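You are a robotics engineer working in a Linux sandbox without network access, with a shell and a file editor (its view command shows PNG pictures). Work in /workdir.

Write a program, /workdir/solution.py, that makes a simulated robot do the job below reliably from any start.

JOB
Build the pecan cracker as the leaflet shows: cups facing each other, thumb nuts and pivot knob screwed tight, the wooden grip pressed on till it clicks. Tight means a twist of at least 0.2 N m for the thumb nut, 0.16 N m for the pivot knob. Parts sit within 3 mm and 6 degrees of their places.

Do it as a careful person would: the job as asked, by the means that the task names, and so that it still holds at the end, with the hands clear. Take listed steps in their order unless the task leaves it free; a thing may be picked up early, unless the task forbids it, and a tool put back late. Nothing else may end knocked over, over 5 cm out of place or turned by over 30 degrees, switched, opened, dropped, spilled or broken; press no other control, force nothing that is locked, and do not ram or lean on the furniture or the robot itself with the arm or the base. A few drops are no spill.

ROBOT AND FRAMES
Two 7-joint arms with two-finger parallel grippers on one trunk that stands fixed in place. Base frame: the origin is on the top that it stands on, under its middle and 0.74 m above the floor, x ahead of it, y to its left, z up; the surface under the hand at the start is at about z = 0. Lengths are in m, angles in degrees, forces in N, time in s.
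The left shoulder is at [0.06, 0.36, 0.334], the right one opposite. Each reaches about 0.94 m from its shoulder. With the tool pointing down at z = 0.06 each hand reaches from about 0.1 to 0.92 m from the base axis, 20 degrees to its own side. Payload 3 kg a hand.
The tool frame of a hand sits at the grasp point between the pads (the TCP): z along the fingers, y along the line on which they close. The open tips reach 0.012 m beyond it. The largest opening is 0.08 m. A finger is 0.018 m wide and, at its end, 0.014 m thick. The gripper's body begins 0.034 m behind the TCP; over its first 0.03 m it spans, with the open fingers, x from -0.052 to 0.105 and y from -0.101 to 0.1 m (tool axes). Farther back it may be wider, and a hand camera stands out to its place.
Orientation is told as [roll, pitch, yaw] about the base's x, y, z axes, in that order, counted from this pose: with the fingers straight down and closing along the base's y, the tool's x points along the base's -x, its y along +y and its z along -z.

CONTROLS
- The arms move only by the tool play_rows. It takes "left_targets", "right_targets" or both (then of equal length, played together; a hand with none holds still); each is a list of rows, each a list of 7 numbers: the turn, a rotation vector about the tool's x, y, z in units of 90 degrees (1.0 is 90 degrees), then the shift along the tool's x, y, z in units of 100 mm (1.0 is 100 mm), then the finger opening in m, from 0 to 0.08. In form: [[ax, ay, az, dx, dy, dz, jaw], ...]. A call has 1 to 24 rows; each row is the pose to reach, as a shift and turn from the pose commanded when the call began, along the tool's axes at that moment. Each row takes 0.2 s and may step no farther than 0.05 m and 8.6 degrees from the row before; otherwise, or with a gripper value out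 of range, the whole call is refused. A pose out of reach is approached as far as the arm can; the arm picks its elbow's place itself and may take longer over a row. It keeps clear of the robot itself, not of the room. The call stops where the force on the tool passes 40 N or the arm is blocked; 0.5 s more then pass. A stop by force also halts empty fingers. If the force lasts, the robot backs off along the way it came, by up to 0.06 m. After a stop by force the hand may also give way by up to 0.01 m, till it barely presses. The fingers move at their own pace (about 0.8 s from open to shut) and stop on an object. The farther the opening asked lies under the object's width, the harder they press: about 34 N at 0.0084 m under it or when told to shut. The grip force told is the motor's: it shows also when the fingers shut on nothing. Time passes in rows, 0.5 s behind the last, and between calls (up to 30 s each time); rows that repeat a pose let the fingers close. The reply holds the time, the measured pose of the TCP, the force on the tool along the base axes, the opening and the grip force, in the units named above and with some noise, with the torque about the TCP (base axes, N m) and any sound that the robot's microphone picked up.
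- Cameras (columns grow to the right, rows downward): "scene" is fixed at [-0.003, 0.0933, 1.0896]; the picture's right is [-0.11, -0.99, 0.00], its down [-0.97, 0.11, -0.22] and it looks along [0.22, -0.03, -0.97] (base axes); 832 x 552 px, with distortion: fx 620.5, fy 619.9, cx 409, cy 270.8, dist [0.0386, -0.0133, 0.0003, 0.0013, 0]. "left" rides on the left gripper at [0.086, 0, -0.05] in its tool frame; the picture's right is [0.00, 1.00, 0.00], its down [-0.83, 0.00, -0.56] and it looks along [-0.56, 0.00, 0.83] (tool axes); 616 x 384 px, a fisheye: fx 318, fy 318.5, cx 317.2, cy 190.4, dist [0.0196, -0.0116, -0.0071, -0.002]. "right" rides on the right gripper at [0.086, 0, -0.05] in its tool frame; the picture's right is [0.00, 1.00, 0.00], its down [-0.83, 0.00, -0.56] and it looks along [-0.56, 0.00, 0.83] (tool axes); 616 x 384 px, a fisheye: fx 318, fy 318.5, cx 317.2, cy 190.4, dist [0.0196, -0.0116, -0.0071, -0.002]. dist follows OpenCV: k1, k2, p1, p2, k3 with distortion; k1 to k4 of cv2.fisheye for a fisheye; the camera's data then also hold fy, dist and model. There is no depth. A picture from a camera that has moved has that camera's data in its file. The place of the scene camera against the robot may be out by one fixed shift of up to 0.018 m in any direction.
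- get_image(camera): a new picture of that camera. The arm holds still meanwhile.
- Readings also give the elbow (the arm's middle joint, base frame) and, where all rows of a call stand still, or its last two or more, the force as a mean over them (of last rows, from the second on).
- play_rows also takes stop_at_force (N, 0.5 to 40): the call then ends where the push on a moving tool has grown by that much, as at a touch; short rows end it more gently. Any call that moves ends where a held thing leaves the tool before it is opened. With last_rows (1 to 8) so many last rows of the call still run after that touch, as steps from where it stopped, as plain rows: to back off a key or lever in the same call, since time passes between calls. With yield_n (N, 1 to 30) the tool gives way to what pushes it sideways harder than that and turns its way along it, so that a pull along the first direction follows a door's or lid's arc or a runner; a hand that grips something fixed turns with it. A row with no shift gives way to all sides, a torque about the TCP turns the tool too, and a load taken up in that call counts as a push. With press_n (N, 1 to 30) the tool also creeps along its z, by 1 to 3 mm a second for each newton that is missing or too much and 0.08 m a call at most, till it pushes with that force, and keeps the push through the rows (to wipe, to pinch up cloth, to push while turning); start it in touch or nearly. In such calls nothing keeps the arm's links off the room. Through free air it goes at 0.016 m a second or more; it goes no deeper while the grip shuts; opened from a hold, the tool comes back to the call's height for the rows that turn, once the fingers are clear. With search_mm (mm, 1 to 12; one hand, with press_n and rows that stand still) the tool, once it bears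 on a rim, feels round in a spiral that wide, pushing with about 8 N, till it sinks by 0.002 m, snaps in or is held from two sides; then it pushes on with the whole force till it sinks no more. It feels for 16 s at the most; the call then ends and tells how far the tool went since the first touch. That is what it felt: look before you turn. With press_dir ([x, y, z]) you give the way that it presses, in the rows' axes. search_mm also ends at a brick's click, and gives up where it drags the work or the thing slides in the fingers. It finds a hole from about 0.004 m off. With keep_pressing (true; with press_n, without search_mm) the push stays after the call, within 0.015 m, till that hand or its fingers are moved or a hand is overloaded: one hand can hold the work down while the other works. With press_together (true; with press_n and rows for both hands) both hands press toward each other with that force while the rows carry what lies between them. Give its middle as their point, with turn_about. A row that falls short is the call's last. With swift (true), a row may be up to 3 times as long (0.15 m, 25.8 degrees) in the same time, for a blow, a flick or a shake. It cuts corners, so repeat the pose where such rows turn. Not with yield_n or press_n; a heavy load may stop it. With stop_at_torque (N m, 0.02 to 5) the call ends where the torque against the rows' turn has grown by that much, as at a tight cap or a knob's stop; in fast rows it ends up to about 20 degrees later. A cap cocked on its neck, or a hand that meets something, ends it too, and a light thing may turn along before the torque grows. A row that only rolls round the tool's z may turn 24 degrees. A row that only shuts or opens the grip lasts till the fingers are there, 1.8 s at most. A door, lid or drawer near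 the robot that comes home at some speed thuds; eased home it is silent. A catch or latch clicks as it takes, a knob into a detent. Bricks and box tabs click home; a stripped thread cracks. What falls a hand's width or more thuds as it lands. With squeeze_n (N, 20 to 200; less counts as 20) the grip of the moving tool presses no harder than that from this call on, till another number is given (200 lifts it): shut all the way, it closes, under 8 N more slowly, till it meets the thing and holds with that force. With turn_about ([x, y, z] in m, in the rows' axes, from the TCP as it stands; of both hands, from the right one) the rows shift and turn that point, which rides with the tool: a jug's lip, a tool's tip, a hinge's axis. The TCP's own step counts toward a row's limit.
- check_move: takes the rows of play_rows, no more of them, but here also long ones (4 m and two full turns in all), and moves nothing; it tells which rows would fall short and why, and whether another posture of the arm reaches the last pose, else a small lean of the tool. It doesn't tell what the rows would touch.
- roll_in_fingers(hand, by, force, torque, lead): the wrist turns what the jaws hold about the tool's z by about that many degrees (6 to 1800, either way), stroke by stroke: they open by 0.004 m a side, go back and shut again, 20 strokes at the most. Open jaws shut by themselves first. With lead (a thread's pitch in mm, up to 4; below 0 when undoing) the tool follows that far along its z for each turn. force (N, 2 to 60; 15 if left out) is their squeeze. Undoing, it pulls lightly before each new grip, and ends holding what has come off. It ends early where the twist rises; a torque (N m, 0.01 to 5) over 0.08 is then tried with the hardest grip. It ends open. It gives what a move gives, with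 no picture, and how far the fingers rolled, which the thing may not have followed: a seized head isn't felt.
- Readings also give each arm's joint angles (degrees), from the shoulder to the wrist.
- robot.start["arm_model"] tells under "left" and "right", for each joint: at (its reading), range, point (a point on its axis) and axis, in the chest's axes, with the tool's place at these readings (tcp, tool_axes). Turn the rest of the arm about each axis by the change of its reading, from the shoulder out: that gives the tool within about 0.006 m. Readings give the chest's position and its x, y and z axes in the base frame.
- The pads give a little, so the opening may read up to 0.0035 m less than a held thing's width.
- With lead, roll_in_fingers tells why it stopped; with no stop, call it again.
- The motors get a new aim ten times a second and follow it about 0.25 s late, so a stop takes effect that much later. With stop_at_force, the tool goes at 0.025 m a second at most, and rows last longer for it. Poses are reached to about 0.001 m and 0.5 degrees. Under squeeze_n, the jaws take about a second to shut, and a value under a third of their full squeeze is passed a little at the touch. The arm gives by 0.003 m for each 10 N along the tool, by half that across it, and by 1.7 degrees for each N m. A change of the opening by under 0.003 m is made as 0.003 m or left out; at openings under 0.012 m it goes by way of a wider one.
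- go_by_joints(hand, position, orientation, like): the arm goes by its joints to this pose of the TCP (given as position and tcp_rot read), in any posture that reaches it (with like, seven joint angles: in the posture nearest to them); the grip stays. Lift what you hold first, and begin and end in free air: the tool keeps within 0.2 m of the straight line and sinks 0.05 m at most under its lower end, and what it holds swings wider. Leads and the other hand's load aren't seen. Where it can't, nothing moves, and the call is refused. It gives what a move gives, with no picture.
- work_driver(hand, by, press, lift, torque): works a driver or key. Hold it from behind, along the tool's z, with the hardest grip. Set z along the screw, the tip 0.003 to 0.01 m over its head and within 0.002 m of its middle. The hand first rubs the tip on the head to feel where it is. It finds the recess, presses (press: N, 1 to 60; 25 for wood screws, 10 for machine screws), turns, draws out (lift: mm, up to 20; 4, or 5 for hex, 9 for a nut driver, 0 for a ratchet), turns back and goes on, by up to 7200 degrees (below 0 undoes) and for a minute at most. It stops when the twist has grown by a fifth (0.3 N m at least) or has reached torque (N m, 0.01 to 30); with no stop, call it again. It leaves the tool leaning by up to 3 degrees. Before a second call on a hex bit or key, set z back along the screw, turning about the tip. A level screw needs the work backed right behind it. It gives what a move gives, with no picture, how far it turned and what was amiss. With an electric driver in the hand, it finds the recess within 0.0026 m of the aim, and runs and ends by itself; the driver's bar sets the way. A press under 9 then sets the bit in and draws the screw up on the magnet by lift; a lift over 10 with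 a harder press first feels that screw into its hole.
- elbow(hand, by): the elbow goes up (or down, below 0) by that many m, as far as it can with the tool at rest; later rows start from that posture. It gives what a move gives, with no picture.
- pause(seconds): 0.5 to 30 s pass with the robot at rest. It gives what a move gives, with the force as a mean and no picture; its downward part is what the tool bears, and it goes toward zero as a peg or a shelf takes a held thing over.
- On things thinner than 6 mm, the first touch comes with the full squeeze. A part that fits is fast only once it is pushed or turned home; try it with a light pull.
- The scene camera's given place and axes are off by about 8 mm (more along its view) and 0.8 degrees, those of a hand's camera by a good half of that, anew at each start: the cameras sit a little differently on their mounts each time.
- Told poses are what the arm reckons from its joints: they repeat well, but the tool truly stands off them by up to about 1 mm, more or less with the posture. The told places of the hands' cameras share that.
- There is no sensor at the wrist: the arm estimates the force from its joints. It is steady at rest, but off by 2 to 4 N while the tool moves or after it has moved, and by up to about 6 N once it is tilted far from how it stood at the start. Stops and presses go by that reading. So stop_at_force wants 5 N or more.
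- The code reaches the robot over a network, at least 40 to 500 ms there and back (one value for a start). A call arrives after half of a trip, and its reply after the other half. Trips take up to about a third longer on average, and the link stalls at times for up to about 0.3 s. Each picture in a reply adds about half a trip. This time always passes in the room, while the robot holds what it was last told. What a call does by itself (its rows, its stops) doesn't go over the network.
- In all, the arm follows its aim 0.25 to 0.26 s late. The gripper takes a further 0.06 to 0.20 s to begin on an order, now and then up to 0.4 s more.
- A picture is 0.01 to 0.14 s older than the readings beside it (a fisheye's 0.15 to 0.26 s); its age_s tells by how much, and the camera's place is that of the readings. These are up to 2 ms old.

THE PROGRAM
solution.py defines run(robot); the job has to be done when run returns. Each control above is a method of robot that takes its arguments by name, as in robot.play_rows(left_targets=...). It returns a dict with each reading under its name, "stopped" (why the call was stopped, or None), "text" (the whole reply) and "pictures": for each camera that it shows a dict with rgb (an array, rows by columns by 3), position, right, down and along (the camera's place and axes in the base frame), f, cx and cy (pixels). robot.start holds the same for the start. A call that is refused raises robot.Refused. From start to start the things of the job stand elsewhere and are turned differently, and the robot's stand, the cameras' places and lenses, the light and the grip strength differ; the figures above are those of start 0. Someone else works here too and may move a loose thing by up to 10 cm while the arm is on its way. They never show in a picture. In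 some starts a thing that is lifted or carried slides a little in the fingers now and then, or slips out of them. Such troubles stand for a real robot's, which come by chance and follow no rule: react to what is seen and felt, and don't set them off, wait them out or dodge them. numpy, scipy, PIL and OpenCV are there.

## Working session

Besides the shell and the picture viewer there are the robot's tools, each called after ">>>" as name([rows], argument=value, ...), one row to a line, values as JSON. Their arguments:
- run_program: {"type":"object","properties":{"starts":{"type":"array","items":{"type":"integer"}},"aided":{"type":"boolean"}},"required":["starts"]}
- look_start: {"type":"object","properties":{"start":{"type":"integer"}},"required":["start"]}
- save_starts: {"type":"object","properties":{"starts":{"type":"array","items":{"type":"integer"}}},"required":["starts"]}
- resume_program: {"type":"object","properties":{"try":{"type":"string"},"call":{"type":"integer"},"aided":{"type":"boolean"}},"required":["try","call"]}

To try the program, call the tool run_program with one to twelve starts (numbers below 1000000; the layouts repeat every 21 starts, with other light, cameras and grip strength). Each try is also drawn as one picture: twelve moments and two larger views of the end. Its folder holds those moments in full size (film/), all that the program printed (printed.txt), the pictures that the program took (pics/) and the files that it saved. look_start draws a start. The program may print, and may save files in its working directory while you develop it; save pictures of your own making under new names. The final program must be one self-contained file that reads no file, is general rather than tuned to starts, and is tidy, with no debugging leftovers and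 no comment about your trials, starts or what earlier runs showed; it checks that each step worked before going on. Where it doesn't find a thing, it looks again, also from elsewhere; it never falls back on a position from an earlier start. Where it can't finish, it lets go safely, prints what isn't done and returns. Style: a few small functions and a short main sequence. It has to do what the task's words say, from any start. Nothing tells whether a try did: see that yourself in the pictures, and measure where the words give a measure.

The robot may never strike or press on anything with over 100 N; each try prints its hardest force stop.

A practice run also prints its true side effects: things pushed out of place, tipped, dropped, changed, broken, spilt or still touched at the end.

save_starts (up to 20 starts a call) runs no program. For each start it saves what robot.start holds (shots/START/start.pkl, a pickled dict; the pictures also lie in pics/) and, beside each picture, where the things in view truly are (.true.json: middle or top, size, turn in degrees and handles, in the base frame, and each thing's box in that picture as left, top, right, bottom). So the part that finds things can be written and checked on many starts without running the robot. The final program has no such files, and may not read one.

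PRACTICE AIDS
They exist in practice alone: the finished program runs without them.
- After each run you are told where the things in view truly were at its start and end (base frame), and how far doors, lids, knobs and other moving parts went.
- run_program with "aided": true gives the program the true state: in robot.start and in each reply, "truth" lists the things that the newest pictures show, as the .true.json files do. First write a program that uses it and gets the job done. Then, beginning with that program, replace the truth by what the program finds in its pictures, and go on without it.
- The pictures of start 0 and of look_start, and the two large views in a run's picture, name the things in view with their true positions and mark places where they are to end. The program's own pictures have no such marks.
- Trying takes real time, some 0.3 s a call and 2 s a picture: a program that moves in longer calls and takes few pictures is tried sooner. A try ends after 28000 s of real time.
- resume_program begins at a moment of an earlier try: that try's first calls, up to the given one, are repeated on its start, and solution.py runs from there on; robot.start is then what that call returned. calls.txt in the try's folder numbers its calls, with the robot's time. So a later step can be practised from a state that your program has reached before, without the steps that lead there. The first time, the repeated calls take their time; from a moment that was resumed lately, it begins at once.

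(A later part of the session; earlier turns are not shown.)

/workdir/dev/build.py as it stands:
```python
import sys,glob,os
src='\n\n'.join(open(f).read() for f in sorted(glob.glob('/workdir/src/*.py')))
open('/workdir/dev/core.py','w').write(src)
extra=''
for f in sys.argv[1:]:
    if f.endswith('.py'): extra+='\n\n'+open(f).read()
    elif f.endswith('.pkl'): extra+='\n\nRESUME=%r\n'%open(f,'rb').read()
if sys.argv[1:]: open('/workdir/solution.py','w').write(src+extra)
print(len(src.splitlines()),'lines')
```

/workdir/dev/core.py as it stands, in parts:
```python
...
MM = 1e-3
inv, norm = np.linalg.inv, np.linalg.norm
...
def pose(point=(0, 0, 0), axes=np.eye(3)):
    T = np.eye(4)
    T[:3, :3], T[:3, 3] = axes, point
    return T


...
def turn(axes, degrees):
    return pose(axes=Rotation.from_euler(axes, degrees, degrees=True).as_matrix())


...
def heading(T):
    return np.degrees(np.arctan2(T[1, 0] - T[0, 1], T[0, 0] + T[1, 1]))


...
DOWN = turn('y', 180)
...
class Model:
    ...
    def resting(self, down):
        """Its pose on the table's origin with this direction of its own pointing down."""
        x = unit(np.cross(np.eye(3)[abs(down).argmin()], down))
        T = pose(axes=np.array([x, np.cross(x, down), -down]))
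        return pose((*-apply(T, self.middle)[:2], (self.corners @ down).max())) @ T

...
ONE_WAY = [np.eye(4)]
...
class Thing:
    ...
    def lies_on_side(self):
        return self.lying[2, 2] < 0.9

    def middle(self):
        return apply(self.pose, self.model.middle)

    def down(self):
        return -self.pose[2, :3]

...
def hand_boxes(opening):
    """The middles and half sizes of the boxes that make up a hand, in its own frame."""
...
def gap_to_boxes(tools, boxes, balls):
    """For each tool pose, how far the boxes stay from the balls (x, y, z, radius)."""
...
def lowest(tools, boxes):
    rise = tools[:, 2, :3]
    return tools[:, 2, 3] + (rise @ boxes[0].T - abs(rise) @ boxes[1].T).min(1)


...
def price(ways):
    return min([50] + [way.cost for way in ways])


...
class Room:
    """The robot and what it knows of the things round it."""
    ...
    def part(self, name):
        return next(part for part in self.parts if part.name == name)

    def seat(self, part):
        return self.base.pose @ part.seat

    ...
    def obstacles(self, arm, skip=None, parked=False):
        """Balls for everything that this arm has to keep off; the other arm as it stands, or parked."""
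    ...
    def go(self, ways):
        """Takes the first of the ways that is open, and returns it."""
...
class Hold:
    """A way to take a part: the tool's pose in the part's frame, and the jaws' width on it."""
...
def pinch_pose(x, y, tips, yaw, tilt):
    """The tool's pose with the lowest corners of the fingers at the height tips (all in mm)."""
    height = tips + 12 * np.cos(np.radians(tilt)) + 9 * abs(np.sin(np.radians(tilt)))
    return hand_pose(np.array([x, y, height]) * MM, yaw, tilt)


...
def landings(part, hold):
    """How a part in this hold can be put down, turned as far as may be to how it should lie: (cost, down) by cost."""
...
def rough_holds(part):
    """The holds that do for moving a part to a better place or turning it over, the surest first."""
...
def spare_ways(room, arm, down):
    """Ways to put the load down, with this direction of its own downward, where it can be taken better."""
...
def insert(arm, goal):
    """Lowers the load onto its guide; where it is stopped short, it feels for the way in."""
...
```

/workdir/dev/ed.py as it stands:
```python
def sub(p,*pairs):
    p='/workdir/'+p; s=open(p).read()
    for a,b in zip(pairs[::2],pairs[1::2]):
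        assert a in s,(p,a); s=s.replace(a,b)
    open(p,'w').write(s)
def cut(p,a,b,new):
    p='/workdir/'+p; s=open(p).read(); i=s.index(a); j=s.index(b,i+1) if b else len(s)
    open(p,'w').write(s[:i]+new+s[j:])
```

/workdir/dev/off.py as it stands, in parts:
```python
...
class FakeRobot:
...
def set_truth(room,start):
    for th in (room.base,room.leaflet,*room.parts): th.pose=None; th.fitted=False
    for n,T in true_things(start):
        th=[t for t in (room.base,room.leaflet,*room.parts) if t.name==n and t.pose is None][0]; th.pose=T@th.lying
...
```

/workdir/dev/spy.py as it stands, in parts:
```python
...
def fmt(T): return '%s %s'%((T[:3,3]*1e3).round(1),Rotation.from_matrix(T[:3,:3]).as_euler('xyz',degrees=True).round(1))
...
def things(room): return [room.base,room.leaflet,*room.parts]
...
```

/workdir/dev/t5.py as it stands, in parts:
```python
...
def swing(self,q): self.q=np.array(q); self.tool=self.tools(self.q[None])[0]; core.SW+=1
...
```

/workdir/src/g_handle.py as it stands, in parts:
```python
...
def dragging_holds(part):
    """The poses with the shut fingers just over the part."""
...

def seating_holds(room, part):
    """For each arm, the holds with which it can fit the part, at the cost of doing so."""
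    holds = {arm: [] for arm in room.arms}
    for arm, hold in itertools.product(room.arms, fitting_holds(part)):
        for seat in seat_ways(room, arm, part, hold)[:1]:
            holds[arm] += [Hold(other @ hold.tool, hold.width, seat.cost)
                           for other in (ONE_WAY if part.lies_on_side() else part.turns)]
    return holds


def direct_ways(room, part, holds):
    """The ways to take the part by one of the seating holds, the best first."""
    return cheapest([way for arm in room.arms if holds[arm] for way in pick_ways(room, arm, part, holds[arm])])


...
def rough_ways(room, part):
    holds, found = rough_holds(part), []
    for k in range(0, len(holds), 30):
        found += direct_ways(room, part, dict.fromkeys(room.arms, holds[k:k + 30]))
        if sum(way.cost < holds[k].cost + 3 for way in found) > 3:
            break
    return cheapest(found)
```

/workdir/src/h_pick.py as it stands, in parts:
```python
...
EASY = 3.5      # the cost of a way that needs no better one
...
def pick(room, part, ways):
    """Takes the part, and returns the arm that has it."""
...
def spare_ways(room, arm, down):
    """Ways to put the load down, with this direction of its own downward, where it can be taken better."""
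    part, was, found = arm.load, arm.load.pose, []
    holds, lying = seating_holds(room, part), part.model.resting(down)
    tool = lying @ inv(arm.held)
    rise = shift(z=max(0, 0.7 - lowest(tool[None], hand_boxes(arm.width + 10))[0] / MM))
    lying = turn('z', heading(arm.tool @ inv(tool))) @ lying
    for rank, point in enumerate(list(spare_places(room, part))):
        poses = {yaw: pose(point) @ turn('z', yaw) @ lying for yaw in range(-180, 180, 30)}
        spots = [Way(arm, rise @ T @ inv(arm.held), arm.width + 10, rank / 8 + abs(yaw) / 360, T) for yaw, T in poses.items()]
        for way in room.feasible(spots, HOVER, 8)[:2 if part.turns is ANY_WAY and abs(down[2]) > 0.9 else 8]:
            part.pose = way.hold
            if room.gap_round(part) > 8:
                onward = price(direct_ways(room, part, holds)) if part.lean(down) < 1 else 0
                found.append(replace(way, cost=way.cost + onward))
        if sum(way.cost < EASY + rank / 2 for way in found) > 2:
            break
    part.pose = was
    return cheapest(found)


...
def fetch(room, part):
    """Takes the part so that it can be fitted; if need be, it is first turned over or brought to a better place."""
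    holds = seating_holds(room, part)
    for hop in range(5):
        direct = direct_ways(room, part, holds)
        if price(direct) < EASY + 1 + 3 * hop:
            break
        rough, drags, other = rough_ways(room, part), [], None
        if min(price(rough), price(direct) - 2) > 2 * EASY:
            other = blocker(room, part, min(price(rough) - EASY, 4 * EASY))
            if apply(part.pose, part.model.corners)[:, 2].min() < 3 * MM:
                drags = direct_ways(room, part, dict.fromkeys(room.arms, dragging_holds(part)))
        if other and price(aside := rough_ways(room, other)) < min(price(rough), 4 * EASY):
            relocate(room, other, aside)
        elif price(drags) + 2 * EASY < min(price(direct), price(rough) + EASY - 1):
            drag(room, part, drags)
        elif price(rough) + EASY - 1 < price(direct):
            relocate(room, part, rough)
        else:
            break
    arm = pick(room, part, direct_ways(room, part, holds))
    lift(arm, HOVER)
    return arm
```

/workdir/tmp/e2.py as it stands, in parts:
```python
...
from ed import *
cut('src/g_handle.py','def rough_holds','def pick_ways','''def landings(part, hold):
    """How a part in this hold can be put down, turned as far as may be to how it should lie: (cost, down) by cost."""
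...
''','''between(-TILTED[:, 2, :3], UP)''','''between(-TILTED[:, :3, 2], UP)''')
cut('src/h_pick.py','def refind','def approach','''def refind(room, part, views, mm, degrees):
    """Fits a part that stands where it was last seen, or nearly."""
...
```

```bash
cd /workdir && cat src/i_fit.py src/j_main.py; cat dev/t5.py dev/off.py dev/spy.py
```

```text
# ---------------------------------------------------------------- fitting parts

def aim(room, arm):
    """Brings the load just over its guide, and returns the tool's pose for the seat."""
    part = arm.load
    way = room.go(seat_ways(room, arm, part, Hold(inv(arm.held), arm.width), -1))
    views = []
    for height in (4, 2):
        views.append(arm.look())
        if check_hold(arm, views[-1]) < 0.35 or angle(inv(way.goal) @ room.seat(part) @ way.hold @ inv(arm.held)) > 12:
            raise Trouble('it sits askew in the fingers')
        check_base(room, views)
        goal = room.target(part) @ way.hold @ inv(arm.held)
        arm.move(shift(z=part.entry + height) @ goal, 0.5, step=3, stop_at_force=TOUCH)
    return goal


def height_over(arm, goal):
    return (arm.tool[2, 3] - goal[2, 3]) / MM


def lower(arm, goal, below, step, force):
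    """Goes down to so many mm below the goal, or until the push has grown by the force."""
    return arm.play(arm.rows(shift(z=-height_over(arm, goal) - below) @ arm.tool, step), stop_at_force=force)


def insert(arm, goal):
    """Lowers the load onto its guide; where it is stopped short, it feels for the way in."""
    for leeway in (0, 0.4, 0.8):
        lower(arm, goal, 2, 1 if arm.load.pitch else 2, TOUCH)
        if height_over(arm, goal) < arm.load.short + leeway:
            return
        arm.play(arm.rows(arm.tool, 1), press_n=8, search_mm=3, press_dir=(-arm.tool[2, :3]).tolist())
    raise Trouble('it does not go in')


def settle(arm, mm):
    """Rubs the load to and fro under a light push, so that it drops in all round."""
    arm.play([[0, 0, 0, x * mm / 100, y * mm / 100, 0, 0] for x, y in ((1, 0), (-1, 0), (0, 1), (0, -1), (0, 0))
              for _ in range(4)], press_n=6)


def press_on(arm, goal):
    """Pushes the load home, harder each time, until it has clicked."""
    for force in (10, 16, 24, 34):
        if not arm.snapped:
            lower(arm, goal, force / 3, 1, force)


def centre(room, arm):
    """Shifts the seated load along the base to its very place."""
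    part = arm.load
    goal = min((room.seat(part) @ other @ inv(arm.held) for other in part.turns), key=lambda T: angle(inv(T) @ arm.tool))
    goal = goal if part.turns is not ANY_WAY else pose((room.seat(part) - arm.tool @ arm.held)[:3, 3]) @ arm.tool
    arm.slide(shift(z=height_over(arm, goal)) @ goal, 1, stop_at_force=TOUCH)
    return goal


def screw(room, arm, goal):
    """Turns the load down its thread, stroke by stroke, until the fingers slip on it and it proves tight."""
    part, needed = arm.load, 360 * height_over(arm, goal) / arm.load.pitch
    yaws = open_yaws(room, arm, part)

    def rewind(spare=0):
        arm.jaws(part.width + 6)
        arm.roll(spare - free_turn(arm, yaws, arm.tool, arm.q, -1))
        arm.move(screwing_pose(room, part, heading(arm.tool @ DOWN)), 1.2, stop_at_force=15)

    def stroke(most):
        rewind()
        degrees = min(most, free_turn(arm, yaws, arm.tool, arm.q))
        if degrees < 40:
            raise Trouble('there is no room to turn it')
        arm.jaws(0)
        if abs(arm.width - part.width) > 4.5:
            raise Trouble('it is not on its thread')
        arm.roll(degrees)
        return degrees

    turned = free_turn(arm, yaws, arm.tool, arm.q)
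    arm.roll(turned, press_n=4)
    arm.load, part.pose = None, room.seat(part)
    while turned < needed + 1500:
        turned += stroke(360)
        if turned > needed + (-600 if arm.twist > 0.2 else 300):
            stroke(40)
            rewind(15)
            reply = arm.call('roll_in_fingers', hand=arm.side, by=45, force=60, torque=0.25, lead=part.pitch)
            if 'torque asked for' in reply['text']:
                return
    raise Trouble('it does not get tight')


def measure(room, part):
    """Finds how a part sits at its seat: level and where it was left, unless the pictures clearly say otherwise."""
    seat, others = room.seat(part), [room.base] + room.fitted()
    views = close_views(room, apply(seat, part.model.middle))
    check_base(room, views)
    left = pose(part.pose[:3, 3]) @ turn('z', heading(part.pose))
    fits = [(fit(part, T, views, mm, degrees, others), doubt) for T, mm, degrees, doubt in
            ((left, (1, 1, 0.5), (0, 0, 1), 0), (left, 3, (0, 0, 3), 0.03), (left, 3, 4, 0.1), (seat, 4, (0, 0, 3), 0.1))]
    (T, _), _ = max(fits, key=lambda item: item[0][1] - item[1])
    if merit_of(part, T, views, others) < 0.35:
        raise Trouble('it is not at its seat')
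    part.pose = shift(z=max(0, room.seat(part)[2, 3] - T[2, 3]) / MM) @ T


def is_caught(room, part):
    """Whether a part is down in its guide, on its thread or on its pin."""
    height = (part.middle() - apply(room.seat(part), part.model.middle))[2] / MM
    return (part.is_near(part.pose, room.seat(part), 18, 20) and between(part.down(), -UP) < 4
            and -3 < height < (part.entry if part.pitch or part.clicks else 2))


def install(room, part):
    """Takes a part from wherever it is to its seat, makes it fast, and checks that it is there."""
    if part.pose is None:
        seek(room, part)
    again = is_caught(room, part)
    if again:
        arm = pick(room, part, regrip_ways(room, part))
        goal = centre(room, arm)
    else:
        arm = fetch(room, part)
        arm.snapped = False
        goal = aim(room, arm)
        insert(arm, goal)
    if part.pitch:
        screw(room, arm, goal)
    elif part.clicks:
        press_on(arm, goal)
        if not (arm.snapped or again):
            raise Trouble('it does not click')
        centre(room, arm)
    elif part.name == 'shell pan':
        settle(arm, 2)
        centre(room, arm)
    let_go(arm, part.entry + 30)
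    measure(room, part)
    if not is_caught(room, part) or part.pose[2, 3] > room.seat(part)[2, 3] + 2.5 * MM:
        raise Trouble('it is not down in its seat')
    part.fitted = True
    true_up(room, part, False)


def stray(room, part):
    """How many mm a fitted part stands aside of its place, at its middle or where it is to guide another."""
    points = [part.model.middle] + [(inv(part.seat) @ other.seat)[:3, 3] for other in room.parts if other.guide == part.name]
    return norm((apply(part.pose, points) - apply(room.seat(part), points))[:, :2], axis=1).max() / MM


def true_up(room, part, look=True):
    """Sets a fitted part right if it stands off its place."""
    if look:
        measure(room, part)
    for limit in (1.6, 1.9, 2.2, 2.8):
        if part.pitch or stray(room, part) < limit and part.is_near(part.pose, room.seat(part), 4, 4):
            return
        ways = regrip_ways(room, part)
        if not ways and part.is_near(part.pose, room.seat(part), 3, 5):
            return
        arm = pick(room, part, ways)
        centre(room, arm)
        let_go(arm, part.entry + 30)
        measure(room, part)
    raise Trouble('it stands off its place')
# ---------------------------------------------------------------- the job

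def back_off(arm):
    """Raises a low hand; it keeps its load unless that is lost or stuck."""
    def rise():
        goal = shift(z=110 - arm.tool[2, 3] / MM) @ arm.tool
        return arm.tool[2, 3] > 0.1 or not arm.play(arm.rows(goal, 4), stop_at_force=12)['stopped']

    if arm.opening == 0 and (not arm.load or arm.load.fitted or not rise()):
        let_go(arm, 0)
    rise()


def recover(room, part, thorough):
    """Gets the hands free after a trouble, and finds out anew where things are."""
    for arm in room.arms:
        back_off(arm)
    for arm in room.arms:
        if arm.load:
            set_aside(room, arm)
    if room.base_lost:
        find_base(room)
        check_base(room, base_views(room, room.arms[0]))
    if thorough:
        loose = [other for other in room.parts if other is not part and not other.fitted]
        spot_all(room, loose, [view for arm in room.arms for view in table_views(room, arm)])
    seek(room, part)
    part.fitted &= is_caught(room, part)


def make_sure(room, part):
    """Fits a part, or sets it right if it is fitted; after a trouble it tries again."""
    for attempt in range(9):
        try:
            if attempt:
                recover(room, part, attempt % 3 == 0)
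            (true_up if part.fitted else install)(room, part)
            room.tried = []
            return
        except Trouble as error:
            trouble = Trouble(f'{part.name}: {error}')
            print(trouble)
    raise trouble


def leave(room):
    """Puts down what the hands still hold, and takes them clear of the work."""
    for arm in room.arms:
        try:
            back_off(arm)
            if arm.load:
                set_aside(room, arm)
            room.park(arm)
        except Trouble as trouble:
            print(f'The {arm.side} hand stays where it is: {trouble}.')


def run(robot):
    room = Room(robot)
    try:
        survey(room)
        for part in room.parts:
            for name in part.needs:
                make_sure(room, room.part(name))
            make_sure(room, part)
    except Trouble as trouble:
        print(f'Stopped at {trouble}. Not fitted:', ', '.join(part.name for part in room.parts if not part.fitted))
    leave(room)
from off import *
# kinematic dry run of the planner on the true layouts
def swing(self,q): self.q=np.array(q); self.tool=self.tools(self.q[None])[0]; core.SW+=1
Arm.swing=swing; core.SW=0
def goto(arm,T): q,ok=arm.solve(T[None],arm.q[None]); arm.swing(q[0]); arm.tool=T
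line=[]
def pick(room,part,ways):
    way=room.go(ways); arm=way.arm; goto(arm,way.goal); arm.load=part; arm.held=inv(arm.tool)@part.pose; arm.width=way.hold.width
    core.LAST=way; return arm
def lift(arm,mm): goto(arm,shift(z=mm)@arm.tool)
def set_aside(room,arm):
    s=room.go(spare_ways(room,arm)); p=arm.load; p.pose=s.hold; arm.load=None; arm.width+=10
    line.append(f'{p.name.split()[-1][:4].upper()}[{arm.side[0]}{core.LAST.cost:.1f}>{s.cost:.1f}]')
def approach(room,part,ways):
    way=room.go(ways); goto(way.arm,way.goal); way.arm.width=0; line.append(f'DRAG-{part.name.split()[-1][:4]}[{way.arm.side[0]}{way.cost:.1f}]'); return way,None
Arm.play=lambda *a,**k:None
Arm.slide=lambda s,g,*a,**k:goto(s,g)
core.let_go=lambda arm,rise:goto(arm,shift(z=rise)@arm.tool)
core.seek=lambda *a:None
core.pick,core.lift,core.set_aside,core.approach=pick,lift,set_aside,approach
def job(st):
    room=Room(FakeRobot(st)); set_truth(room,st); t0=time.time(); line.clear(); core.SW=0
    for a in room.arms: a.swing(a.rest)
    for p in room.parts:
        n=p.name.split()[-1][:4]
        try:
            if p.pose is None: raise Trouble('unseen')
            arm=fetch(room,p); w=core.LAST
            if w.cost>4: line.append(f'{n}:{arm.side[0]}{w.cost:.1f}')
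            s=room.go(seat_ways(room,arm,p,Hold(inv(arm.held),arm.width),-1))
            if s.cost>3.5: line.append(f'{n}-seat:{s.cost:.1f}')
            arm.load=None; arm.width+=8
        except Trouble as e:
            line.append(f'!!{n}:{e}!!')
            for a in room.arms: a.load=None
        p.pose=room.seat(p); p.fitted=True; room.tried=[]
    print(st,*line,'%d swings %.0fs'%(core.SW,time.time()-t0),flush=True)
if __name__=='__main__':
    for st in [int(a) for a in sys.argv[1:]] or range(21): job(st)
import sys,pickle,json,glob,time,os
sys.path.insert(0,'/workdir/dev')
from core import *
import core
np.set_printoptions(suppress=True,linewidth=200,precision=2)
class FakeRobot:
    def __init__(s,start): s.start=pickle.load(open(f'/workdir/shots/{start%21}/start.pkl','rb'))
def unpack(d,room):
    a=room.arms[d['side']=='right']; a.tool,a.q,a.width=d['tool'],d['q'],d['width']
    L=dict(d['lens']); L['rgb']=cv2.imdecode(L.pop('png'),1); v=View(L,a); v.name=d.get('name'); return v
def tile(ims,n):
    ims=list(ims); h=max(i.shape[0] for i in ims); w=max(i.shape[1] for i in ims)
    ims=[np.pad(i,((0,h-i.shape[0]),(0,w-i.shape[1]),(0,0))) for i in ims]
    while len(ims)%n: ims.append(ims[0]*0)
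    return np.vstack([np.hstack(ims[i:i+n]) for i in range(0,len(ims),n)])
def save(im,name='a'): cv2.imwrite(f'/workdir/tmp/{name}.jpg',im,[cv2.IMWRITE_JPEG_QUALITY,92])
NAMES={'cracker base':'base','shell pan':'shell pan','anvil block':'anvil','ram bar':'ram','keeper plate':'keeper plate','pivot spacer':'spacer','cracker lever':'lever','toggle link':'toggle link','shell guard':'shell guard','thumb nut':'thumb nut','pivot knob':'pivot knob','lever grip':'grip','leaflet':'leaflet'}
OFFS={'anvil':shift(-5),'ram':shift(5),'lever':shift(0,72),'grip':turn('z',180)}
def true_things(start):
    T={}
    for f in glob.glob(f'/workdir/shots/{start%21}/pics/*.true.json'):
        for t in json.load(open(f))['things']: T[t['name'],tuple(t['centre'])]=t
    return [(NAMES[t['name']],pose((*t['centre'][:2],0))@turn('z',t['yaw'])@OFFS.get(NAMES[t['name']],np.eye(4))) for t in T.values()]
def set_truth(room,start):
    for th in (room.base,room.leaflet,*room.parts): th.pose=None; th.fitted=False
    for n,T in true_things(start):
        th=[t for t in (room.base,room.leaflet,*room.parts) if t.name==n and t.pose is None][0]; th.pose=T@th.lying
def overlay(view,items,s=2,crop=None,others=()):
    im=cv2.resize(view.lens['rgb'][:,:,::-1],None,fx=s,fy=s,interpolation=cv2.INTER_CUBIC); uv=None
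    for k,(th,T) in enumerate(items):
        o=Outline(view,th,lambda x:inv(view.camera)@T,np.zeros(1),others)
        if uv is None: uv=view.pixels(apply(T,th.model.middle))
        for u in (o.at+.5)*s-.5: cv2.circle(im,(int(u[0]*16),int(u[1]*16)),12,[(255,0,255),(0,255,255),(255,255,0)][k%3],-1,cv2.LINE_AA,4)
    if crop: im=cv2.getRectSubPix(im,crop,tuple(float(c) for c in np.clip(uv,0,(615,383))*s))
    return im[::-1,::-1]
SURV={int(f.split('start')[1].split('/')[0]):f for f in sorted(glob.glob('/workdir/runs/01[01]_*/views.pkl'))}
def load(start):
    room=Room(FakeRobot(start)); V=[unpack(d,room) for d in pickle.load(open(SURV[start],'rb'))]
    return room,V
def why(tool,boxes,balls,ref=np.eye(4)):
    local=apply(inv(tool),balls[:,:3]); d=norm(np.maximum(abs(local[:,None]-boxes[0])-boxes[1],0),axis=2)-balls[:,3:]
    i,j=np.unravel_index(d.argmin(),d.shape); return 'gap %.1f box %d at %s'%(d[i,j]*1e3,j,apply(inv(ref),balls[i,:3])*1e3)
def things(room): return [room.base,room.leaflet,*room.parts]
def restore(room,st):
    for t,d in zip(things(room),st['things']): vars(t).update(d)
    for a,d in zip(room.arms,st['arms']): vars(a).update(d); a.load=None if d['load'] is None else room.parts[d['load']]
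def rundir(run): return sorted(glob.glob('/workdir/runs/%s*'%run))[0]
def at(run,n,room=None):
    d=rundir(run); room=room or Room(FakeRobot(int(d.split('start')[1])))
    p=pickle.load(open(f'{d}/v/{n}.pkl','rb')); restore(room,p['state']); v=unpack(p,room); v.n=n; v.truth=p.get('truth'); return room,v
def fmt(T): return '%s %s'%((T[:3,3]*1e3).round(1),Rotation.from_matrix(T[:3,:3]).as_euler('xyz',degrees=True).round(1))
def state_at(run,n):
    d=rundir(run); st=pickle.load(open(f'{d}/v/state{n}.pkl','rb'))
    r=FakeRobot(0); r.start=st['start']; room=Room(r); restore(room,st); return room
def which(room,arm,q):
    ob=room.obstacles(arm,parked=True); b=arm.balls(q[None])[0]; j=arm.shape[:,0]; tall=ob[ob[:,2]>.04]
    d=cdist(b[j>2,:3],tall[:,:3])-tall[:,3]-b[j>2,3:]; i,k=np.unravel_index(d.argmin(),d.shape)
    hb=hand_boxes(40); hg=gap_to_boxes(arm.tools(q[None]),hb,ob[ob[:,3]>.03])
    return 'link gap %.0f joint %d at %s vs %s hand gap %.0f'%(d[i,k]*1e3,j[j>2][i],(b[j>2][i]*1e3).round(),(tall[k]*1e3).round(),hg[0]*1e3)
import pickle,time,sys,traceback,os
np.set_printoptions(suppress=True,linewidth=200,precision=2)
LOG=open('log.txt','w',buffering=1)
def log(*a): print(*a,file=LOG)
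NAMES={'cracker base':'base','shell pan':'shell pan','anvil block':'anvil','ram bar':'ram','keeper plate':'keeper plate','pivot spacer':'spacer','cracker lever':'lever','toggle link':'toggle link','shell guard':'shell guard','thumb nut':'thumb nut','pivot knob':'pivot knob','lever grip':'grip','leaflet':'leaflet'}
G=type('G',(),{})(); G.room=None; G.spy=None; G.pic=0; G.depth=0
def fmt(T): return '%s %s'%((T[:3,3]*1e3).round(1),Rotation.from_matrix(T[:3,:3]).as_euler('xyz',degrees=True).round(1))
class Spy:
    def __init__(s,r,start=None,n=0): s.r=r; s.start=start or r.start; s.Refused=r.Refused; s.last=r.start; s.n=n; s.side='left'; G.spy=s
    def __getattr__(s,n):
        def f(**k):
            s.n+=1
            try: r=getattr(s.r,n)(**k)
            except s.Refused as e: s.n-=1; log('  REFUSED',s.n,n,str(e)[:300]); raise
            s.last=r
            if n not in('get_image','pause') or k.get('seconds',0)>.5:
                side=s.side=k.get('hand') or ('left' if 'left_targets' in k else 'right' if 'right_targets' in k else s.side)
                L=[l for l in r['text'].splitlines() if not l.startswith(('left_','right_','chest','left joints','right joints','time_s','truth','every row','stops so far'))]
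                o={a:b for a,b in k.items() if a not in('left_targets','right_targets','hand','position','orientation','like')}
                rows=k.get(side+'_targets')
                log('    >',s.n,'%.0fs'%r['time_s'],side[0],n,('%dx%s'%(len(rows),(np.array(rows[-1][3:6])*100).round(1)) if rows else ''),o or '','@',(np.array(r[side+'_position'])*1e3).round(1),r[side+'_tcp_rot'],'w%.1f'%(r[side+'_width']*1e3),'F',r[side+'_contact_force'],'T',r[side+'_wrist_torque'][2],(np.array(r[side+'_joint angles']).round().astype(int).tolist() if L or n=='go_by_joints' else ''),' | '.join(L)[:600])
            return r
        return f
def pack(v,**k):
    L=dict(v.lens); L['png']=cv2.imencode('.jpg',L.pop('rgb'),[cv2.IMWRITE_JPEG_QUALITY,97,cv2.IMWRITE_JPEG_SAMPLING_FACTOR,cv2.IMWRITE_JPEG_SAMPLING_FACTOR_444])[1]
    return dict(lens=L,side=v.arm.side,tool=v.tool,q=v.arm.q,width=v.arm.width,**k)
def things(room): return [room.base,room.leaflet,*room.parts]
def state(room):
    return dict(n=G.spy.n,things=[{k:v for k,v in vars(t).items() if k in('pose','fitted','lying')} for t in things(room)],
        arms=[{**{k:getattr(a,k) for k in('mount','opening','held','tool','q','width')},'load':room.parts.index(a.load) if a.load else None} for a in room.arms])
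def restore(room,st):
    for t,d in zip(things(room),st['things']): vars(t).update(d)
    for a,d in zip(room.arms,st['arms']): vars(a).update(d); a.load=None if d['load'] is None else room.parts[d['load']]
os.makedirs('v',exist_ok=True)
_look=Arm.look
def look(self):
    v=_look(self); G.truth=G.spy.last.get('truth') or []; v.n=G.spy.n; log('    look',v.n,self.side)
    pickle.dump(pack(v,state=state(G.room),truth=G.spy.last.get('truth')),open('v/%d.pkl'%v.n,'wb')); return v
Arm.look=look
_init=Room.__init__
def init(self,robot): _init(self,robot); G.room=self
Room.__init__=init
_fit=fit
def fit(thing,T,views,mm,degrees,others=(),frame=None):
    R,s=_fit(thing,T,views,mm,degrees,others,frame)
    if not G.depth:
        F=pose(apply(T,thing.model.middle)) if frame is None else frame
        log('   fit',thing.name,[v.n for v in views],mm,'-> %.2f'%s,'moved',fmt(inv(F)@R@inv(T)@F))
    return R,s
_merit=merit_of
def merit_of(thing,T,views,others=()):
    m=_merit(thing,T,views,others)
    if not G.depth: log('   merit',thing.name,'%.2f'%m)
    return m
def trace(name,quiet=False,snap=False):
    if name not in globals(): return
    f=globals()[name]
    def g(*a,**k):
        t=time.process_time(); label=name+' '+' '.join(x.name if isinstance(x,Thing) else x.side if isinstance(x,Arm) else '' for x in a).strip()
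        if snap: pickle.dump(dict(state(G.room),start={k:v for k,v in G.spy.start.items() if k not in('pictures','truth')}),open('v/state%d.pkl'%G.spy.n,'wb'))
        if not G.depth and not quiet: log('#',G.spy.n,label)
        G.depth+=quiet
        try: r=f(*a,**k)
        except Trouble as e: log('!! TROUBLE in',label,':',e); raise
        finally: G.depth-=quiet
        if quiet and not G.depth:
            if name=='best_sighting': log('  ',label,[v.n for v in a[2]],'%.2f'%r[0],r[1] is not None and ((apply(r[1],a[1].model.middle)*1e3).round().tolist(),'lean %.0f'%between(r[1][2,:3],UP),r[1][2,:3].round(2)),'| TRUE',[(t['centre'],t['yaw'],t['tilt']) for t in G.truth if NAMES[t['name']]==a[1].name],'%.1fs'%(time.process_time()-t))
            elif name=='spot': log('  ',label,a[1].pose is not None and (a[1].middle()*1e3).round())
            elif name=='blocker': log('  ',label,r and r.name)
            else: log('  ',label,len(r),[(w.arm.side[0],round(float(w.cost),1),round(w.opening)) for w in r[:3]],'%.1fs'%(time.process_time()-t))
        if name=='measure':
            part=a[1]; est=apply(part.pose,part.model.middle); ts=[t for t in G.truth if NAMES[t['name']]==part.name]
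            log('   MEASURED',part.name,'%.1f mm %.1f deg'%part.error(part.pose,a[0].seat(part)),fmt(inv(a[0].seat(part))@part.pose),'|',truth_rel(part))
        if name=='calibrate': log('   support %.2f'%r,'mount',fmt(a[1].mount),'base',fmt(a[0].base.pose))
        return r
    globals()[name]=g
for n in 'best_sighting spot direct_ways rough_ways spare_ways blocker'.split(): trace(n,quiet=True)
for n in 'install true_up'.split(): trace(n,snap=True)
for n in 'survey find_base calibrate seek pick set_aside aim insert let_go recover check_hold press_on screw measure centre leave drag spot_all inspect'.split(): trace(n)
def truth_rel(part):
    est=part.middle(); ts=[t for t in G.truth if NAMES[t['name']]==part.name]; b=[t for t in G.truth if t['name']=='cracker base']
    if not ts or not b: return ''
    t=min(ts,key=lambda t:norm(t['centre']-est)); B=pose((*b[0]['centre'][:2],0))@turn('z',b[0]['yaw'])
    return 'TRUE %s yaw %.0f tilt %s'%(((apply(inv(B),t['centre'])-apply(part.seat,part.model.middle))*1e3).round(1),(t['yaw']-b[0]['yaw']+180)%360-180,t['tilt'])
G.truth=[]
_run=run
RESUME=None; MAIN=None
def run(robot):
    t=time.time()
    try:
        if RESUME:
            st=pickle.loads(RESUME); room=Room(Spy(robot,st['start'],st['n'])); restore(room,st); MAIN(room)
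        elif MAIN: MAIN(Room(Spy(robot)))
        else: _run(Spy(robot))
    except Exception as e:
        log(traceback.format_exc()); print('EXC',repr(e))
    log('real %.0f s cpu %.0f s'%(time.time()-t,time.process_time()))
    if G.room and G.room.base.pose is not None:
        log('base',fmt(G.room.base.pose))
        for p in G.room.parts:
            if p.fitted: log(p.name,fmt(inv(G.room.seat(p))@p.pose))
```

```bash
cd /workdir && export OPENBLAS_NUM_THREADS=1 && python3 - <<'E'
import sys; sys.path.insert(0,'dev')
from ed import *
sub('dev/t5.py',"s=room.go(spare_ways(room,arm)); p=arm.load","s=room.go(spare_ways(room,arm,landings(arm.load,Hold(inv(arm.held),arm.width))[0][1])); p=arm.load")
E
python3 dev/build.py && cd dev && (timeout 560 python3 t5.py 7 14 16 0 1 > ../tmp/t5a.txt 2>&1 & timeout 560 python3 t5.py 2 3 4 5 6 > ../tmp/t5b.txt 2>&1; wait; cat ../tmp/t5a.txt ../tmp/t5b.txt)
```

```text
1756 lines
7 PAN[l4.5>2.6] !!plat:there is no free way for the arm!! NUT[l3.4>2.8] !!nut:the place is out of reach!! LINK[r3.3>1.4] 86 swings 47s
14 RAM[l1.3>1.3] PLAT[l2.0>1.6] SPAC[l2.3>0.6] NUT[r5.0>2.8] LEVE[r1.8>0.1] KNOB[r2.3>2.7] GRIP[r3.0>50.4] GRIP[r0.5>50.7] GRIP[r0.6>50.9] GRIP[r1.3>51.0] GRIP[l0.3>50.5] !!grip:the place is out of reach!! 142 swings 177s
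16 PAN[l0.8>2.7] ANVI[l1.1>2.5] RAM[l3.8>1.8] PLAT[r1.5>2.6] NUT[l2.0>2.6] KNOB[l1.3>2.2] GRIP[r5.9>0.8] GUAR[l2.9>5.6] guar:r5.2 144 swings 91s
0 ANVI[r1.4>1.5] RAM[r1.0>2.3] PLAT[r1.9>1.6] plat:r4.4 LEVE[l2.5>1.6] GRIP[r4.7>50.5] GRIP[l0.3>50.5] GRIP[l0.4>50.6] GRIP[l0.7>50.6] GRIP[r0.6>50.8] !!grip:the place is out of reach!! GUAR[l2.4>1.6] 139 swings 131s
1 ANVI[r1.8>1.0] RAM[r1.3>1.0] PLAT[l1.3>2.2] NUT[r1.4>4.4] NUT[l4.5>3.1] LEVE[l2.4>0.2] GUAR[l2.2>1.4] 138 swings 70s
2 NUT[r3.4>2.4] NUT[r1.9>2.3] LEVE[l1.7>0.4] KNOB[l1.9>3.1] GRIP[l3.8>0.6] GUAR[l1.5>2.0] 116 swings 77s
3 PAN[r1.4>2.4] PLAT[l5.4>3.1] NUT[r2.1>2.0] NUT[r1.9>2.4] LEVE[l2.0>0.4] GRIP[l4.4>50.3] GRIP[l0.4>51.0] GRIP[r1.0>2.2] 129 swings 102s
4 PLAT[l3.1>1.3] SPAC[r2.7>0.6] LEVE[r1.5>0.9] 101 swings 50s
5 ANVI[l2.4>1.3] PLAT[r1.8>1.5] NUT[r2.0>2.6] LEVE[l6.2>0.9] KNOB[l1.6>2.6] 106 swings 71s
6 DRAG-pan[r4.0] RAM[r5.4>1.7] PAN[r5.6>2.7] LINK[r3.3>0.6] 102 swings 86s
```

```bash
cd /workdir && export OPENBLAS_NUM_THREADS=1 && python3 - <<'E'
import sys; sys.path.insert(0,'dev')
from ed import *
sub('src/g_handle.py','''def seating_holds(room, part):
    """For each arm, the holds with which it can fit the part, at the cost of doing so."""
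    holds = {arm: [] for arm in room.arms}
''','''def seating_holds(room, part, down):
    """For each arm, the holds with which it can fit the part that lies so, at the cost of doing so."""
    holds = {arm: [] for arm in room.arms}
    turns = [turn('z', np.degrees(np.arctan2(down[1], down[0])))] if part.lies_on_side() else part.turns
''','''            holds[arm] += [Hold(other @ hold.tool, hold.width, seat.cost)
                           for other in (ONE_WAY if part.lies_on_side() else part.turns)]
''','''            holds[arm] += [Hold(other @ hold.tool, hold.width, seat.cost) for other in turns]
''')
sub('src/h_pick.py','seating_holds(room, part), part.model.resting(down)','seating_holds(room, part, down), part.model.resting(down)',
'''    holds = seating_holds(room, part)
    for hop in range(5):
        direct = direct_ways(room, part, holds)
        if price(direct) < EASY + 1 + 3 * hop:
''','''    for hop in range(6):
        direct = direct_ways(room, part, seating_holds(room, part, part.down()))
        if price(direct) < EASY + 1 + 3 * hop or hop == 5:
''','pick(room, part, direct_ways(room, part, holds))\n    lift','pick(room, part, direct)\n    lift')
E
python3 dev/build.py && cd dev && cat > t17.py <<'E'
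from t5 import *
room=Room(FakeRobot(7)); set_truth(room,7)
for t in things(room): print(t.name,t.pose is not None and (t.middle()*1e3).round(),t.pose is not None and round(heading(t.pose)))
for a in room.arms: a.swing(a.rest)
for p in room.parts[:3]: p.pose=room.seat(p); p.fitted=True
p=room.parts[3]
w=direct_ways(room,p,seating_holds(room,p,p.down()))
for x in w[:5]: print(x.arm.side,round(x.cost,1),x.q.round(),fmt(x.goal@DOWN))
for p in room.parts[4:7]:
    r=rough_ways(room,p); print(p.middle()*1e3,[(x.arm.side,round(x.cost,1),fmt(x.goal@DOWN)) for x in r[:2]], price(direct_ways(room,p,seating_holds(room,p,p.down()))), price(direct_ways(room, p, dict.fromkeys(room.arms, dragging_holds(p)))))
E
python3 t17.py
```

```text
1755 lines
base [355.  50.  38.] -90
leaflet [580. -40. 131.] -94
shell pan [221. 276.   6.] 135
anvil [583. 312.  16.] 23
ram [ 341. -256.   17.] 173
keeper plate [  42. -121.    4.] 42
thumb nut [333. 430.   7.] -36
thumb nut [166. 392.   7.] 158
thumb nut [414. 252.   7.] -10
spacer [219.  82.  10.] 155
lever [ 344. -174.   13.] 89
pivot knob [188. -59.   7.] -63
toggle link [ 271. -398.    4.] -27
grip [ 195. -276.   14.] 57
shell guard [458. 381.  28.] -104
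[333. 430.   7.] [('left', np.float64(3.4), '[333.  430.   15.9] [-0. 15. 39.]'), ('left', np.float64(3.4), '[333.  430.   15.9] [   0.  -15. -141.]')] 50 1.4260300763471179
[166. 392.   7.] [] 50 50
[414. 252.   7.] [('right', np.float64(0.7), '[414. 252.  14.] [ 0. -0. 95.]'), ('right', np.float64(0.7), '[414. 252.  14.] [  0.  -0. 110.]')] 0.825248514313442 0.48354269695601365
```

```bash
cd /workdir && export OPENBLAS_NUM_THREADS=1 && sed -n '/^def rough_holds/,/^def dragging/p' tmp/src_027/g_handle.py; grep -n "LEANS" tmp/src_027/g_handle.py | head -2; ls -d runs/*start7; for d in runs/*start7; do echo $d; grep -n "rough_ways thumb" $d/log.txt | head -3; done
```

```text
def rough_holds(part):
    """The holds that do for moving a part to a better place, the surest first."""
    points = apply(part.lying, skin(part.model.solids, 1.5 * MM))
    middle, holds = points.mean(0) / MM, []
    heights = (0, 0 if part.lies_on_side() else points[:, 2].max() / MM - 12)
    leans = {(tilt, max(tips, least)) for tilt, least in LEANS.items() for tips in heights}
    for yaw, (tilt, tips) in itertools.product(range(0, 360, 15), sorted(leans)):
        tool, ahead = pinch_pose(*middle[:2], tips, yaw, tilt), turn('z', yaw)[:3, 0]
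        (x, y, z), (dx, _, dz) = apply(inv(tool), points).T / MM, ahead @ tool[:3, :3]
        for along in np.r_[-72:-16:8, -16:16:2 if tilt > 45 else 8, 16:73:8]:
            pads, *others = ((abs(x - dx * a) < 8.5) & (abs(z - 2 - dz * a) < 9.5) for a in along + np.r_[0, -3, 3, -11, 11])
            if pads.sum() < 20:
                continue
            width, across = np.ptp(y[pads]), (y[pads].max() + y[pads].min()) / 2
            slant = np.ptp(y[pads | others[0] | others[1]]) - width
            point = width - np.mean([np.ptp(y[pads & other]) for other in others[2:] if (pads & other).any()] or 0)
            if width < 76 and slant < 4:
                cost = (slant ** 2 + 0.4 * point + np.hypot(along, across) / 15 + abs(tilt) / 30
                        + 60 / (np.ptp(x[pads]) * np.ptp(z[pads]) + 10) + 3 * (width < 12) + 2 * (width > 66))
                holds.append(Hold(inv(part.lying) @ pose(along * MM * ahead) @ tool @ shift(y=across), width, cost))
    return sorted(holds, key=lambda hold: hold.cost)


def dragging_holds(part):
4:LEANS = {0: 2, 15: 2, 30: 2, 45: 2, -15: 2, -25: 3, 50: 2, 54: 6, 57: 10}      # tilts, and how low the tips get, mm
34:    leans = {(tilt, max(tips, least)) for tilt, least in LEANS.items() for tips in heights}
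runs/008_start7
runs/026_start7
runs/027_start7
runs/008_start7
runs/026_start7
459:   rough_ways thumb nut 12 [('r', 2.9, 44), ('r', 2.9, 44), ('r', 2.9, 44)] 1.1s
683:   rough_ways thumb nut 8 [('l', 11.2, 43), ('l', 11.2, 43), ('l', 12.3, 43)] 6.8s
711:   rough_ways thumb nut 4 [('l', 16.0, 43), ('l', 16.0, 43), ('l', 17.0, 34)] 6.7s
runs/027_start7
470:   rough_ways thumb nut 50 [('l', 2.2, 44), ('l', 2.2, 44), ('l', 2.3, 44)] 2.7s
606:   rough_ways thumb nut 6 [('l', 8.4, 43), ('l', 8.7, 40), ('l', 9.4, 34)] 12.7sgrep: runs/008_start7/log.txt: No such file or directory
```

```bash
cd /workdir && export OPENBLAS_NUM_THREADS=1 && sed -n 604,640p runs/027_start7/log.txt | cut -c1-220; cd dev; cat > t18.py <<'E'
from t5 import *
room=Room(FakeRobot(7)); set_truth(room,7)
for a in room.arms: a.swing(a.rest)
p=room.parts[5]; arm=room.arms[0]
p.pose=pose(p.pose[:3,3])
print(p.pose[:3,3])
ob=room.obstacles(arm,p,parked=True)
for tilt,tips in ((30,2),(45,2),(50,2),(54,2),(54,6),(57,10)):
  for yaw in (-15,0,15):
    out=[]
    for along in range(0,16,2):
        T=pose(p.pose[:3,3]+along*MM*turn('z',yaw)[:3,0])@pinch_pose(0,0,tips,yaw,tilt)
        out.append('%5.1f'%(gap_to_boxes([T],hand_boxes(36),ob)[0]/MM))
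    print(tilt,tips,yaw,*out,'low %.1f'%(lowest(T[None],hand_boxes(36))[0]/MM))
for h in rough_holds(p):
    e=Rotation.from_matrix((h.tool@DOWN)[:3,:3]).as_euler('xyz',degrees=True)
    if abs(e[2])<1 and e[1]>40: print(fmt(h.tool@DOWN),round(h.width,1),round(h.cost,1))
E
python3 t18.py
```

```text
# 431 install thumb nut
   direct_ways thumb nut 0 [] 0.1s
   rough_ways thumb nut 6 [('l', 8.4, 43), ('l', 8.7, 40), ('l', 9.4, 34)] 12.7s
   direct_ways thumb nut 0 [] 0.3s
# 431 pick thumb nut
    > 432 794s l go_by_joints   @ [179.1 391.6  85.5] [0.1, 54.0, 0.1] w31.6 F [-0.9, -0.3, 0.5] T 0.01 [-6, 3, -1, 169, -6, 63, -1] 
    > 433 795s l play_rows 1x[ 0. -0.  0.]  @ [179.  391.6  85.4] [0.1, 54.0, 0.1] w42.5 F [-1.0, -0.3, 0.5] T 0.01  
    look 435 left
   fit thumb nut [435] (4, 4, 0.5) -> 0.70 moved [ 0.4  0.4 -0.1] [-0. -0.  0.]
   merit thumb nut 0.70
    > 436 798s l play_rows 3x[-6.4  0.7  5. ] {'stop_at_force': 8} @ [178.9 392.4  76.8] [0.1, 54.1, 0.1] w42.5 F [-0.9, -0.2, 2.3] T 0.09  
    > 437 802s l play_rows 15x[-45.6  -0.1  33.3] {'stop_at_force': 8} @ [178.7 392.3  20. ] [0.1, 54.1, 0.1] w42.5 F [-0.5, 1.2, -0.4] T 0.27  
    look 439 left
   fit thumb nut [435, 439] (1.5, 1.5, 0.5) -> 0.83 moved [-0.1 -0.1 -0.3] [-0. -0.  0.]
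   merit thumb nut 0.86
    > 440 805s l play_rows 1x[-0.1 -0.1  0.2] {'stop_at_force': 8} @ [178.7 392.3  20.2] [0.1, 54.0, 0.1] w42.5 F [-0.4, 1.3, -0.3] T 0.27  
    > 441 807s l play_rows 1x[ 0. -0.  0.]  @ [178.7 392.3  20.1] [0.1, 54.0, 0.0] w24.2 F [0.0, 1.1, -0.4] T 0.28  
    look 443 left
   fit thumb nut [443] (0.3, 0.5, 0.2) -> 0.83 moved [-0.2  0.4 -0.1] [-0. -0.  0.]
    > 444 810s l play_rows 4x[ 52.6   0.1 -38.2]  @ [177.9 392.3  85.7] [0.0, 54.0, 0.0] w24.2 F [-0.4, 1.0, -3.4] T -0.02  
# 444 set_aside left
   spare_ways left 4 [('l', 2.8, 34), ('l', 3.0, 34), ('l', 3.6, 34)] 4.1s
    > 445 815s l go_by_joints   @ [218.2 391.9  86.1] [0.0, 54.1, 0.0] w24.2 F [-0.9, 0.9, -1.5] T 0.18 [-5, 7, -1, 162, -5, 66, -2] 
    > 446 817s l go_by_joints   @ [246.3 391.4 114.3] [-0.1, 54.0, -0.1] w24.2 F [-1.7, 1.2, -0.9] T 0.07 [-5, 4, 0, 158, -5, 73, -2] 
    > 447 819s l go_by_joints   @ [471.2 513.7 113.9] [0.1, 54.1, 30.1] w24.2 F [-0.9, -0.2, -1.1] T 0.15 [-23, 34, 0, 107, 6, 93, 4] 
    > 448 821s l go_by_joints   @ [470.5 486.6  85.5] [0.1, 54.1, 30.1] w24.2 F [-1.1, 2.5, -0.1] T 0.31 [-22, 36, 1, 109, 7, 89, 6] 
    look 450 left
# 450 check_hold left
   fit thumb nut [450] (0.2, 0.2, 0.2) -> 0.81 moved [-0.  -0.1 -0. ] [ 0. -0. -0.]
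   fit thumb nut [450] (3, 0.4, 3) -> 0.81 moved [-0.4 -0.1  0.2] [ 0. -0. -0.]
   fit thumb nut [450] (3, 0.4, 3) -> 0.81 moved [-0.4 -0.1  0.2] [ 0.  -0.1 -0. ]
   fit thumb nut [450] (6, 0.4, 6) -> 0.81 moved [-1.  -0.1  0.3] [ 0.   3.1 -0. ]
    > 451 826s l play_rows 9x[-27.9  -0.8  20.9] {'stop_at_force': 8} @ [469.9 485.4  50.9] [0.2, 54.1, 30.1] w24.2 F [-0.8, 2.1, -1.0] T 0.39  
    > 452 830s l play_rows 17x[-26.5  -0.1  18.6] {'stop_at_force': 8} @ [470.4 485.6  20.7] [0.2, 54.1, 30.1] w24.2 F [-2.7, 1.0, 0.6] T 0.5 [-21, 44, 1, 106, 7, 84, 5] stopped in row 17 (left hand): the force on the to
# 452 let_go left
    > 453 831s l play_rows 1x[ 0. -0.  0.]  @ [470.3 485.6  20.6] [0.2, 54.1, 30.1] w35.1 F [-2.8, 0.9, 0.3] T 0.5  
    > 454 834s l play_rows 9x[ 52.7   0.1 -38.1]  @ [470.6 485.4  86. ] [0.2, 54.0, 30.1] w35.1 F [-0.6, 3.9, -3.4] T 0.23  
[0.17 0.39 0.  ]
30 2 -15 -36.2 -36.2 -36.2 -36.2 -36.0 -34.3 -32.6 -30.8 low 2.0
30 2 0 -42.0 -42.0 -42.0 -42.0 -40.7 -39.0 -37.3 -35.5 low 2.0
30 2 15 -37.5 -37.5 -37.4 -36.7 -36.7 -36.7 -36.7 -36.1 low 2.0
45 2 -15 -21.7 -20.3 -18.9 -17.5 -16.1 -14.6 -13.1 -11.5 low 2.0
45 2 0 -19.8 -18.4 -17.0 -15.6 -14.1 -13.0 -11.7 -10.4 low 2.0
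45 2 15 -20.3 -18.9 -17.5 -16.1 -14.6 -13.1 -11.5  -9.8 low 2.0
50 2 -15 -17.6 -15.7 -13.7 -11.7  -9.7  -7.7  -5.7  -3.7 low 2.0
50 2 0 -13.1 -11.2  -9.4  -7.5  -5.8  -4.1  -2.6  -0.9 low 2.0
50 2 15 -16.6 -14.6 -12.7 -10.7  -8.7  -6.7  -4.7  -2.7 low 2.0
54 2 -15 -17.8 -15.8 -13.8 -11.8  -9.8  -7.8  -5.8  -3.8 low -2.7
54 2 0 -10.9  -8.9  -7.0  -5.0  -3.0  -1.0   1.0   3.0 low -2.7
54 2 15 -16.7 -14.7 -12.8 -10.8  -8.8  -6.8  -4.8  -2.8 low -2.7
54 6 -15 -17.6 -15.6 -13.6 -11.7  -9.7  -7.7  -5.7  -3.7 low 1.3
54 6 0 -10.8  -8.8  -6.9  -4.9  -2.9  -0.9   1.1   3.1 low 1.3
54 6 15 -16.6 -14.6 -12.6 -10.6  -8.7  -6.7  -4.7  -2.7 low 1.3
57 10 -15 -15.9 -14.1 -12.3 -10.5  -8.6  -6.7  -4.8  -2.9 low 1.7
57 10 0  -9.7  -7.8  -5.9  -4.0  -2.1  -0.1   1.8   3.8 low 1.7
57 10 15 -15.0 -13.2 -11.4  -9.5  -7.6  -5.7  -3.8  -1.9 low 1.7
[ 0.  -0.  16.8] [ 0. 45. -0.] 25.6 1.9
[ 0.  -0.  16.6] [ 0. 50. -0.] 25.6 2.0
[ 2.  -0.  16.6] [ 0. 50. -0.] 25.6 2.1
[-2.  -0.  16.6] [ 0. 50. -0.] 25.6 2.2
[ 4.  -0.  16.6] [ 0. 50. -0.] 25.6 2.3
[ 6.  -0.  16.6] [ 0. 50. -0.] 25.6 2.7
[-4.   0.  16.6] [ 0. 50. -0.] 25.6 2.7
[ 0.  -0.  20.3] [-0. 54. -0.] 25.6 2.9
[ 2.  -0.  20.3] [-0. 54. -0.] 25.6 3.0
[ 8.  -0.  16.8] [ 0. 45. -0.] 25.6 3.0
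[ 8.  -0.  16.6] [ 0. 50. -0.] 25.6 3.2
[-6.   0.  16.6] [ 0. 50. -0.] 25.6 3.3
[ 4.  -0.  20.3] [-0. 54. -0.] 25.6 3.4
[-2.  -0.  20.3] [-0. 54. -0.] 25.6 4.3
[ 6.  -0.  20.3] [-0. 54. -0.] 25.6 4.8
[ 4.  -0.  24.1] [-0. 57. -0.] 25.6 5.3
[-8.   0.  16.6] [ 0. 50. -0.] 25.6 5.8
[10.  -0.  16.6] [ 0. 50. -0.] 25.6 5.9
[ 2.  -0.  24.1] [-0. 57. -0.] 25.6 6.0
```

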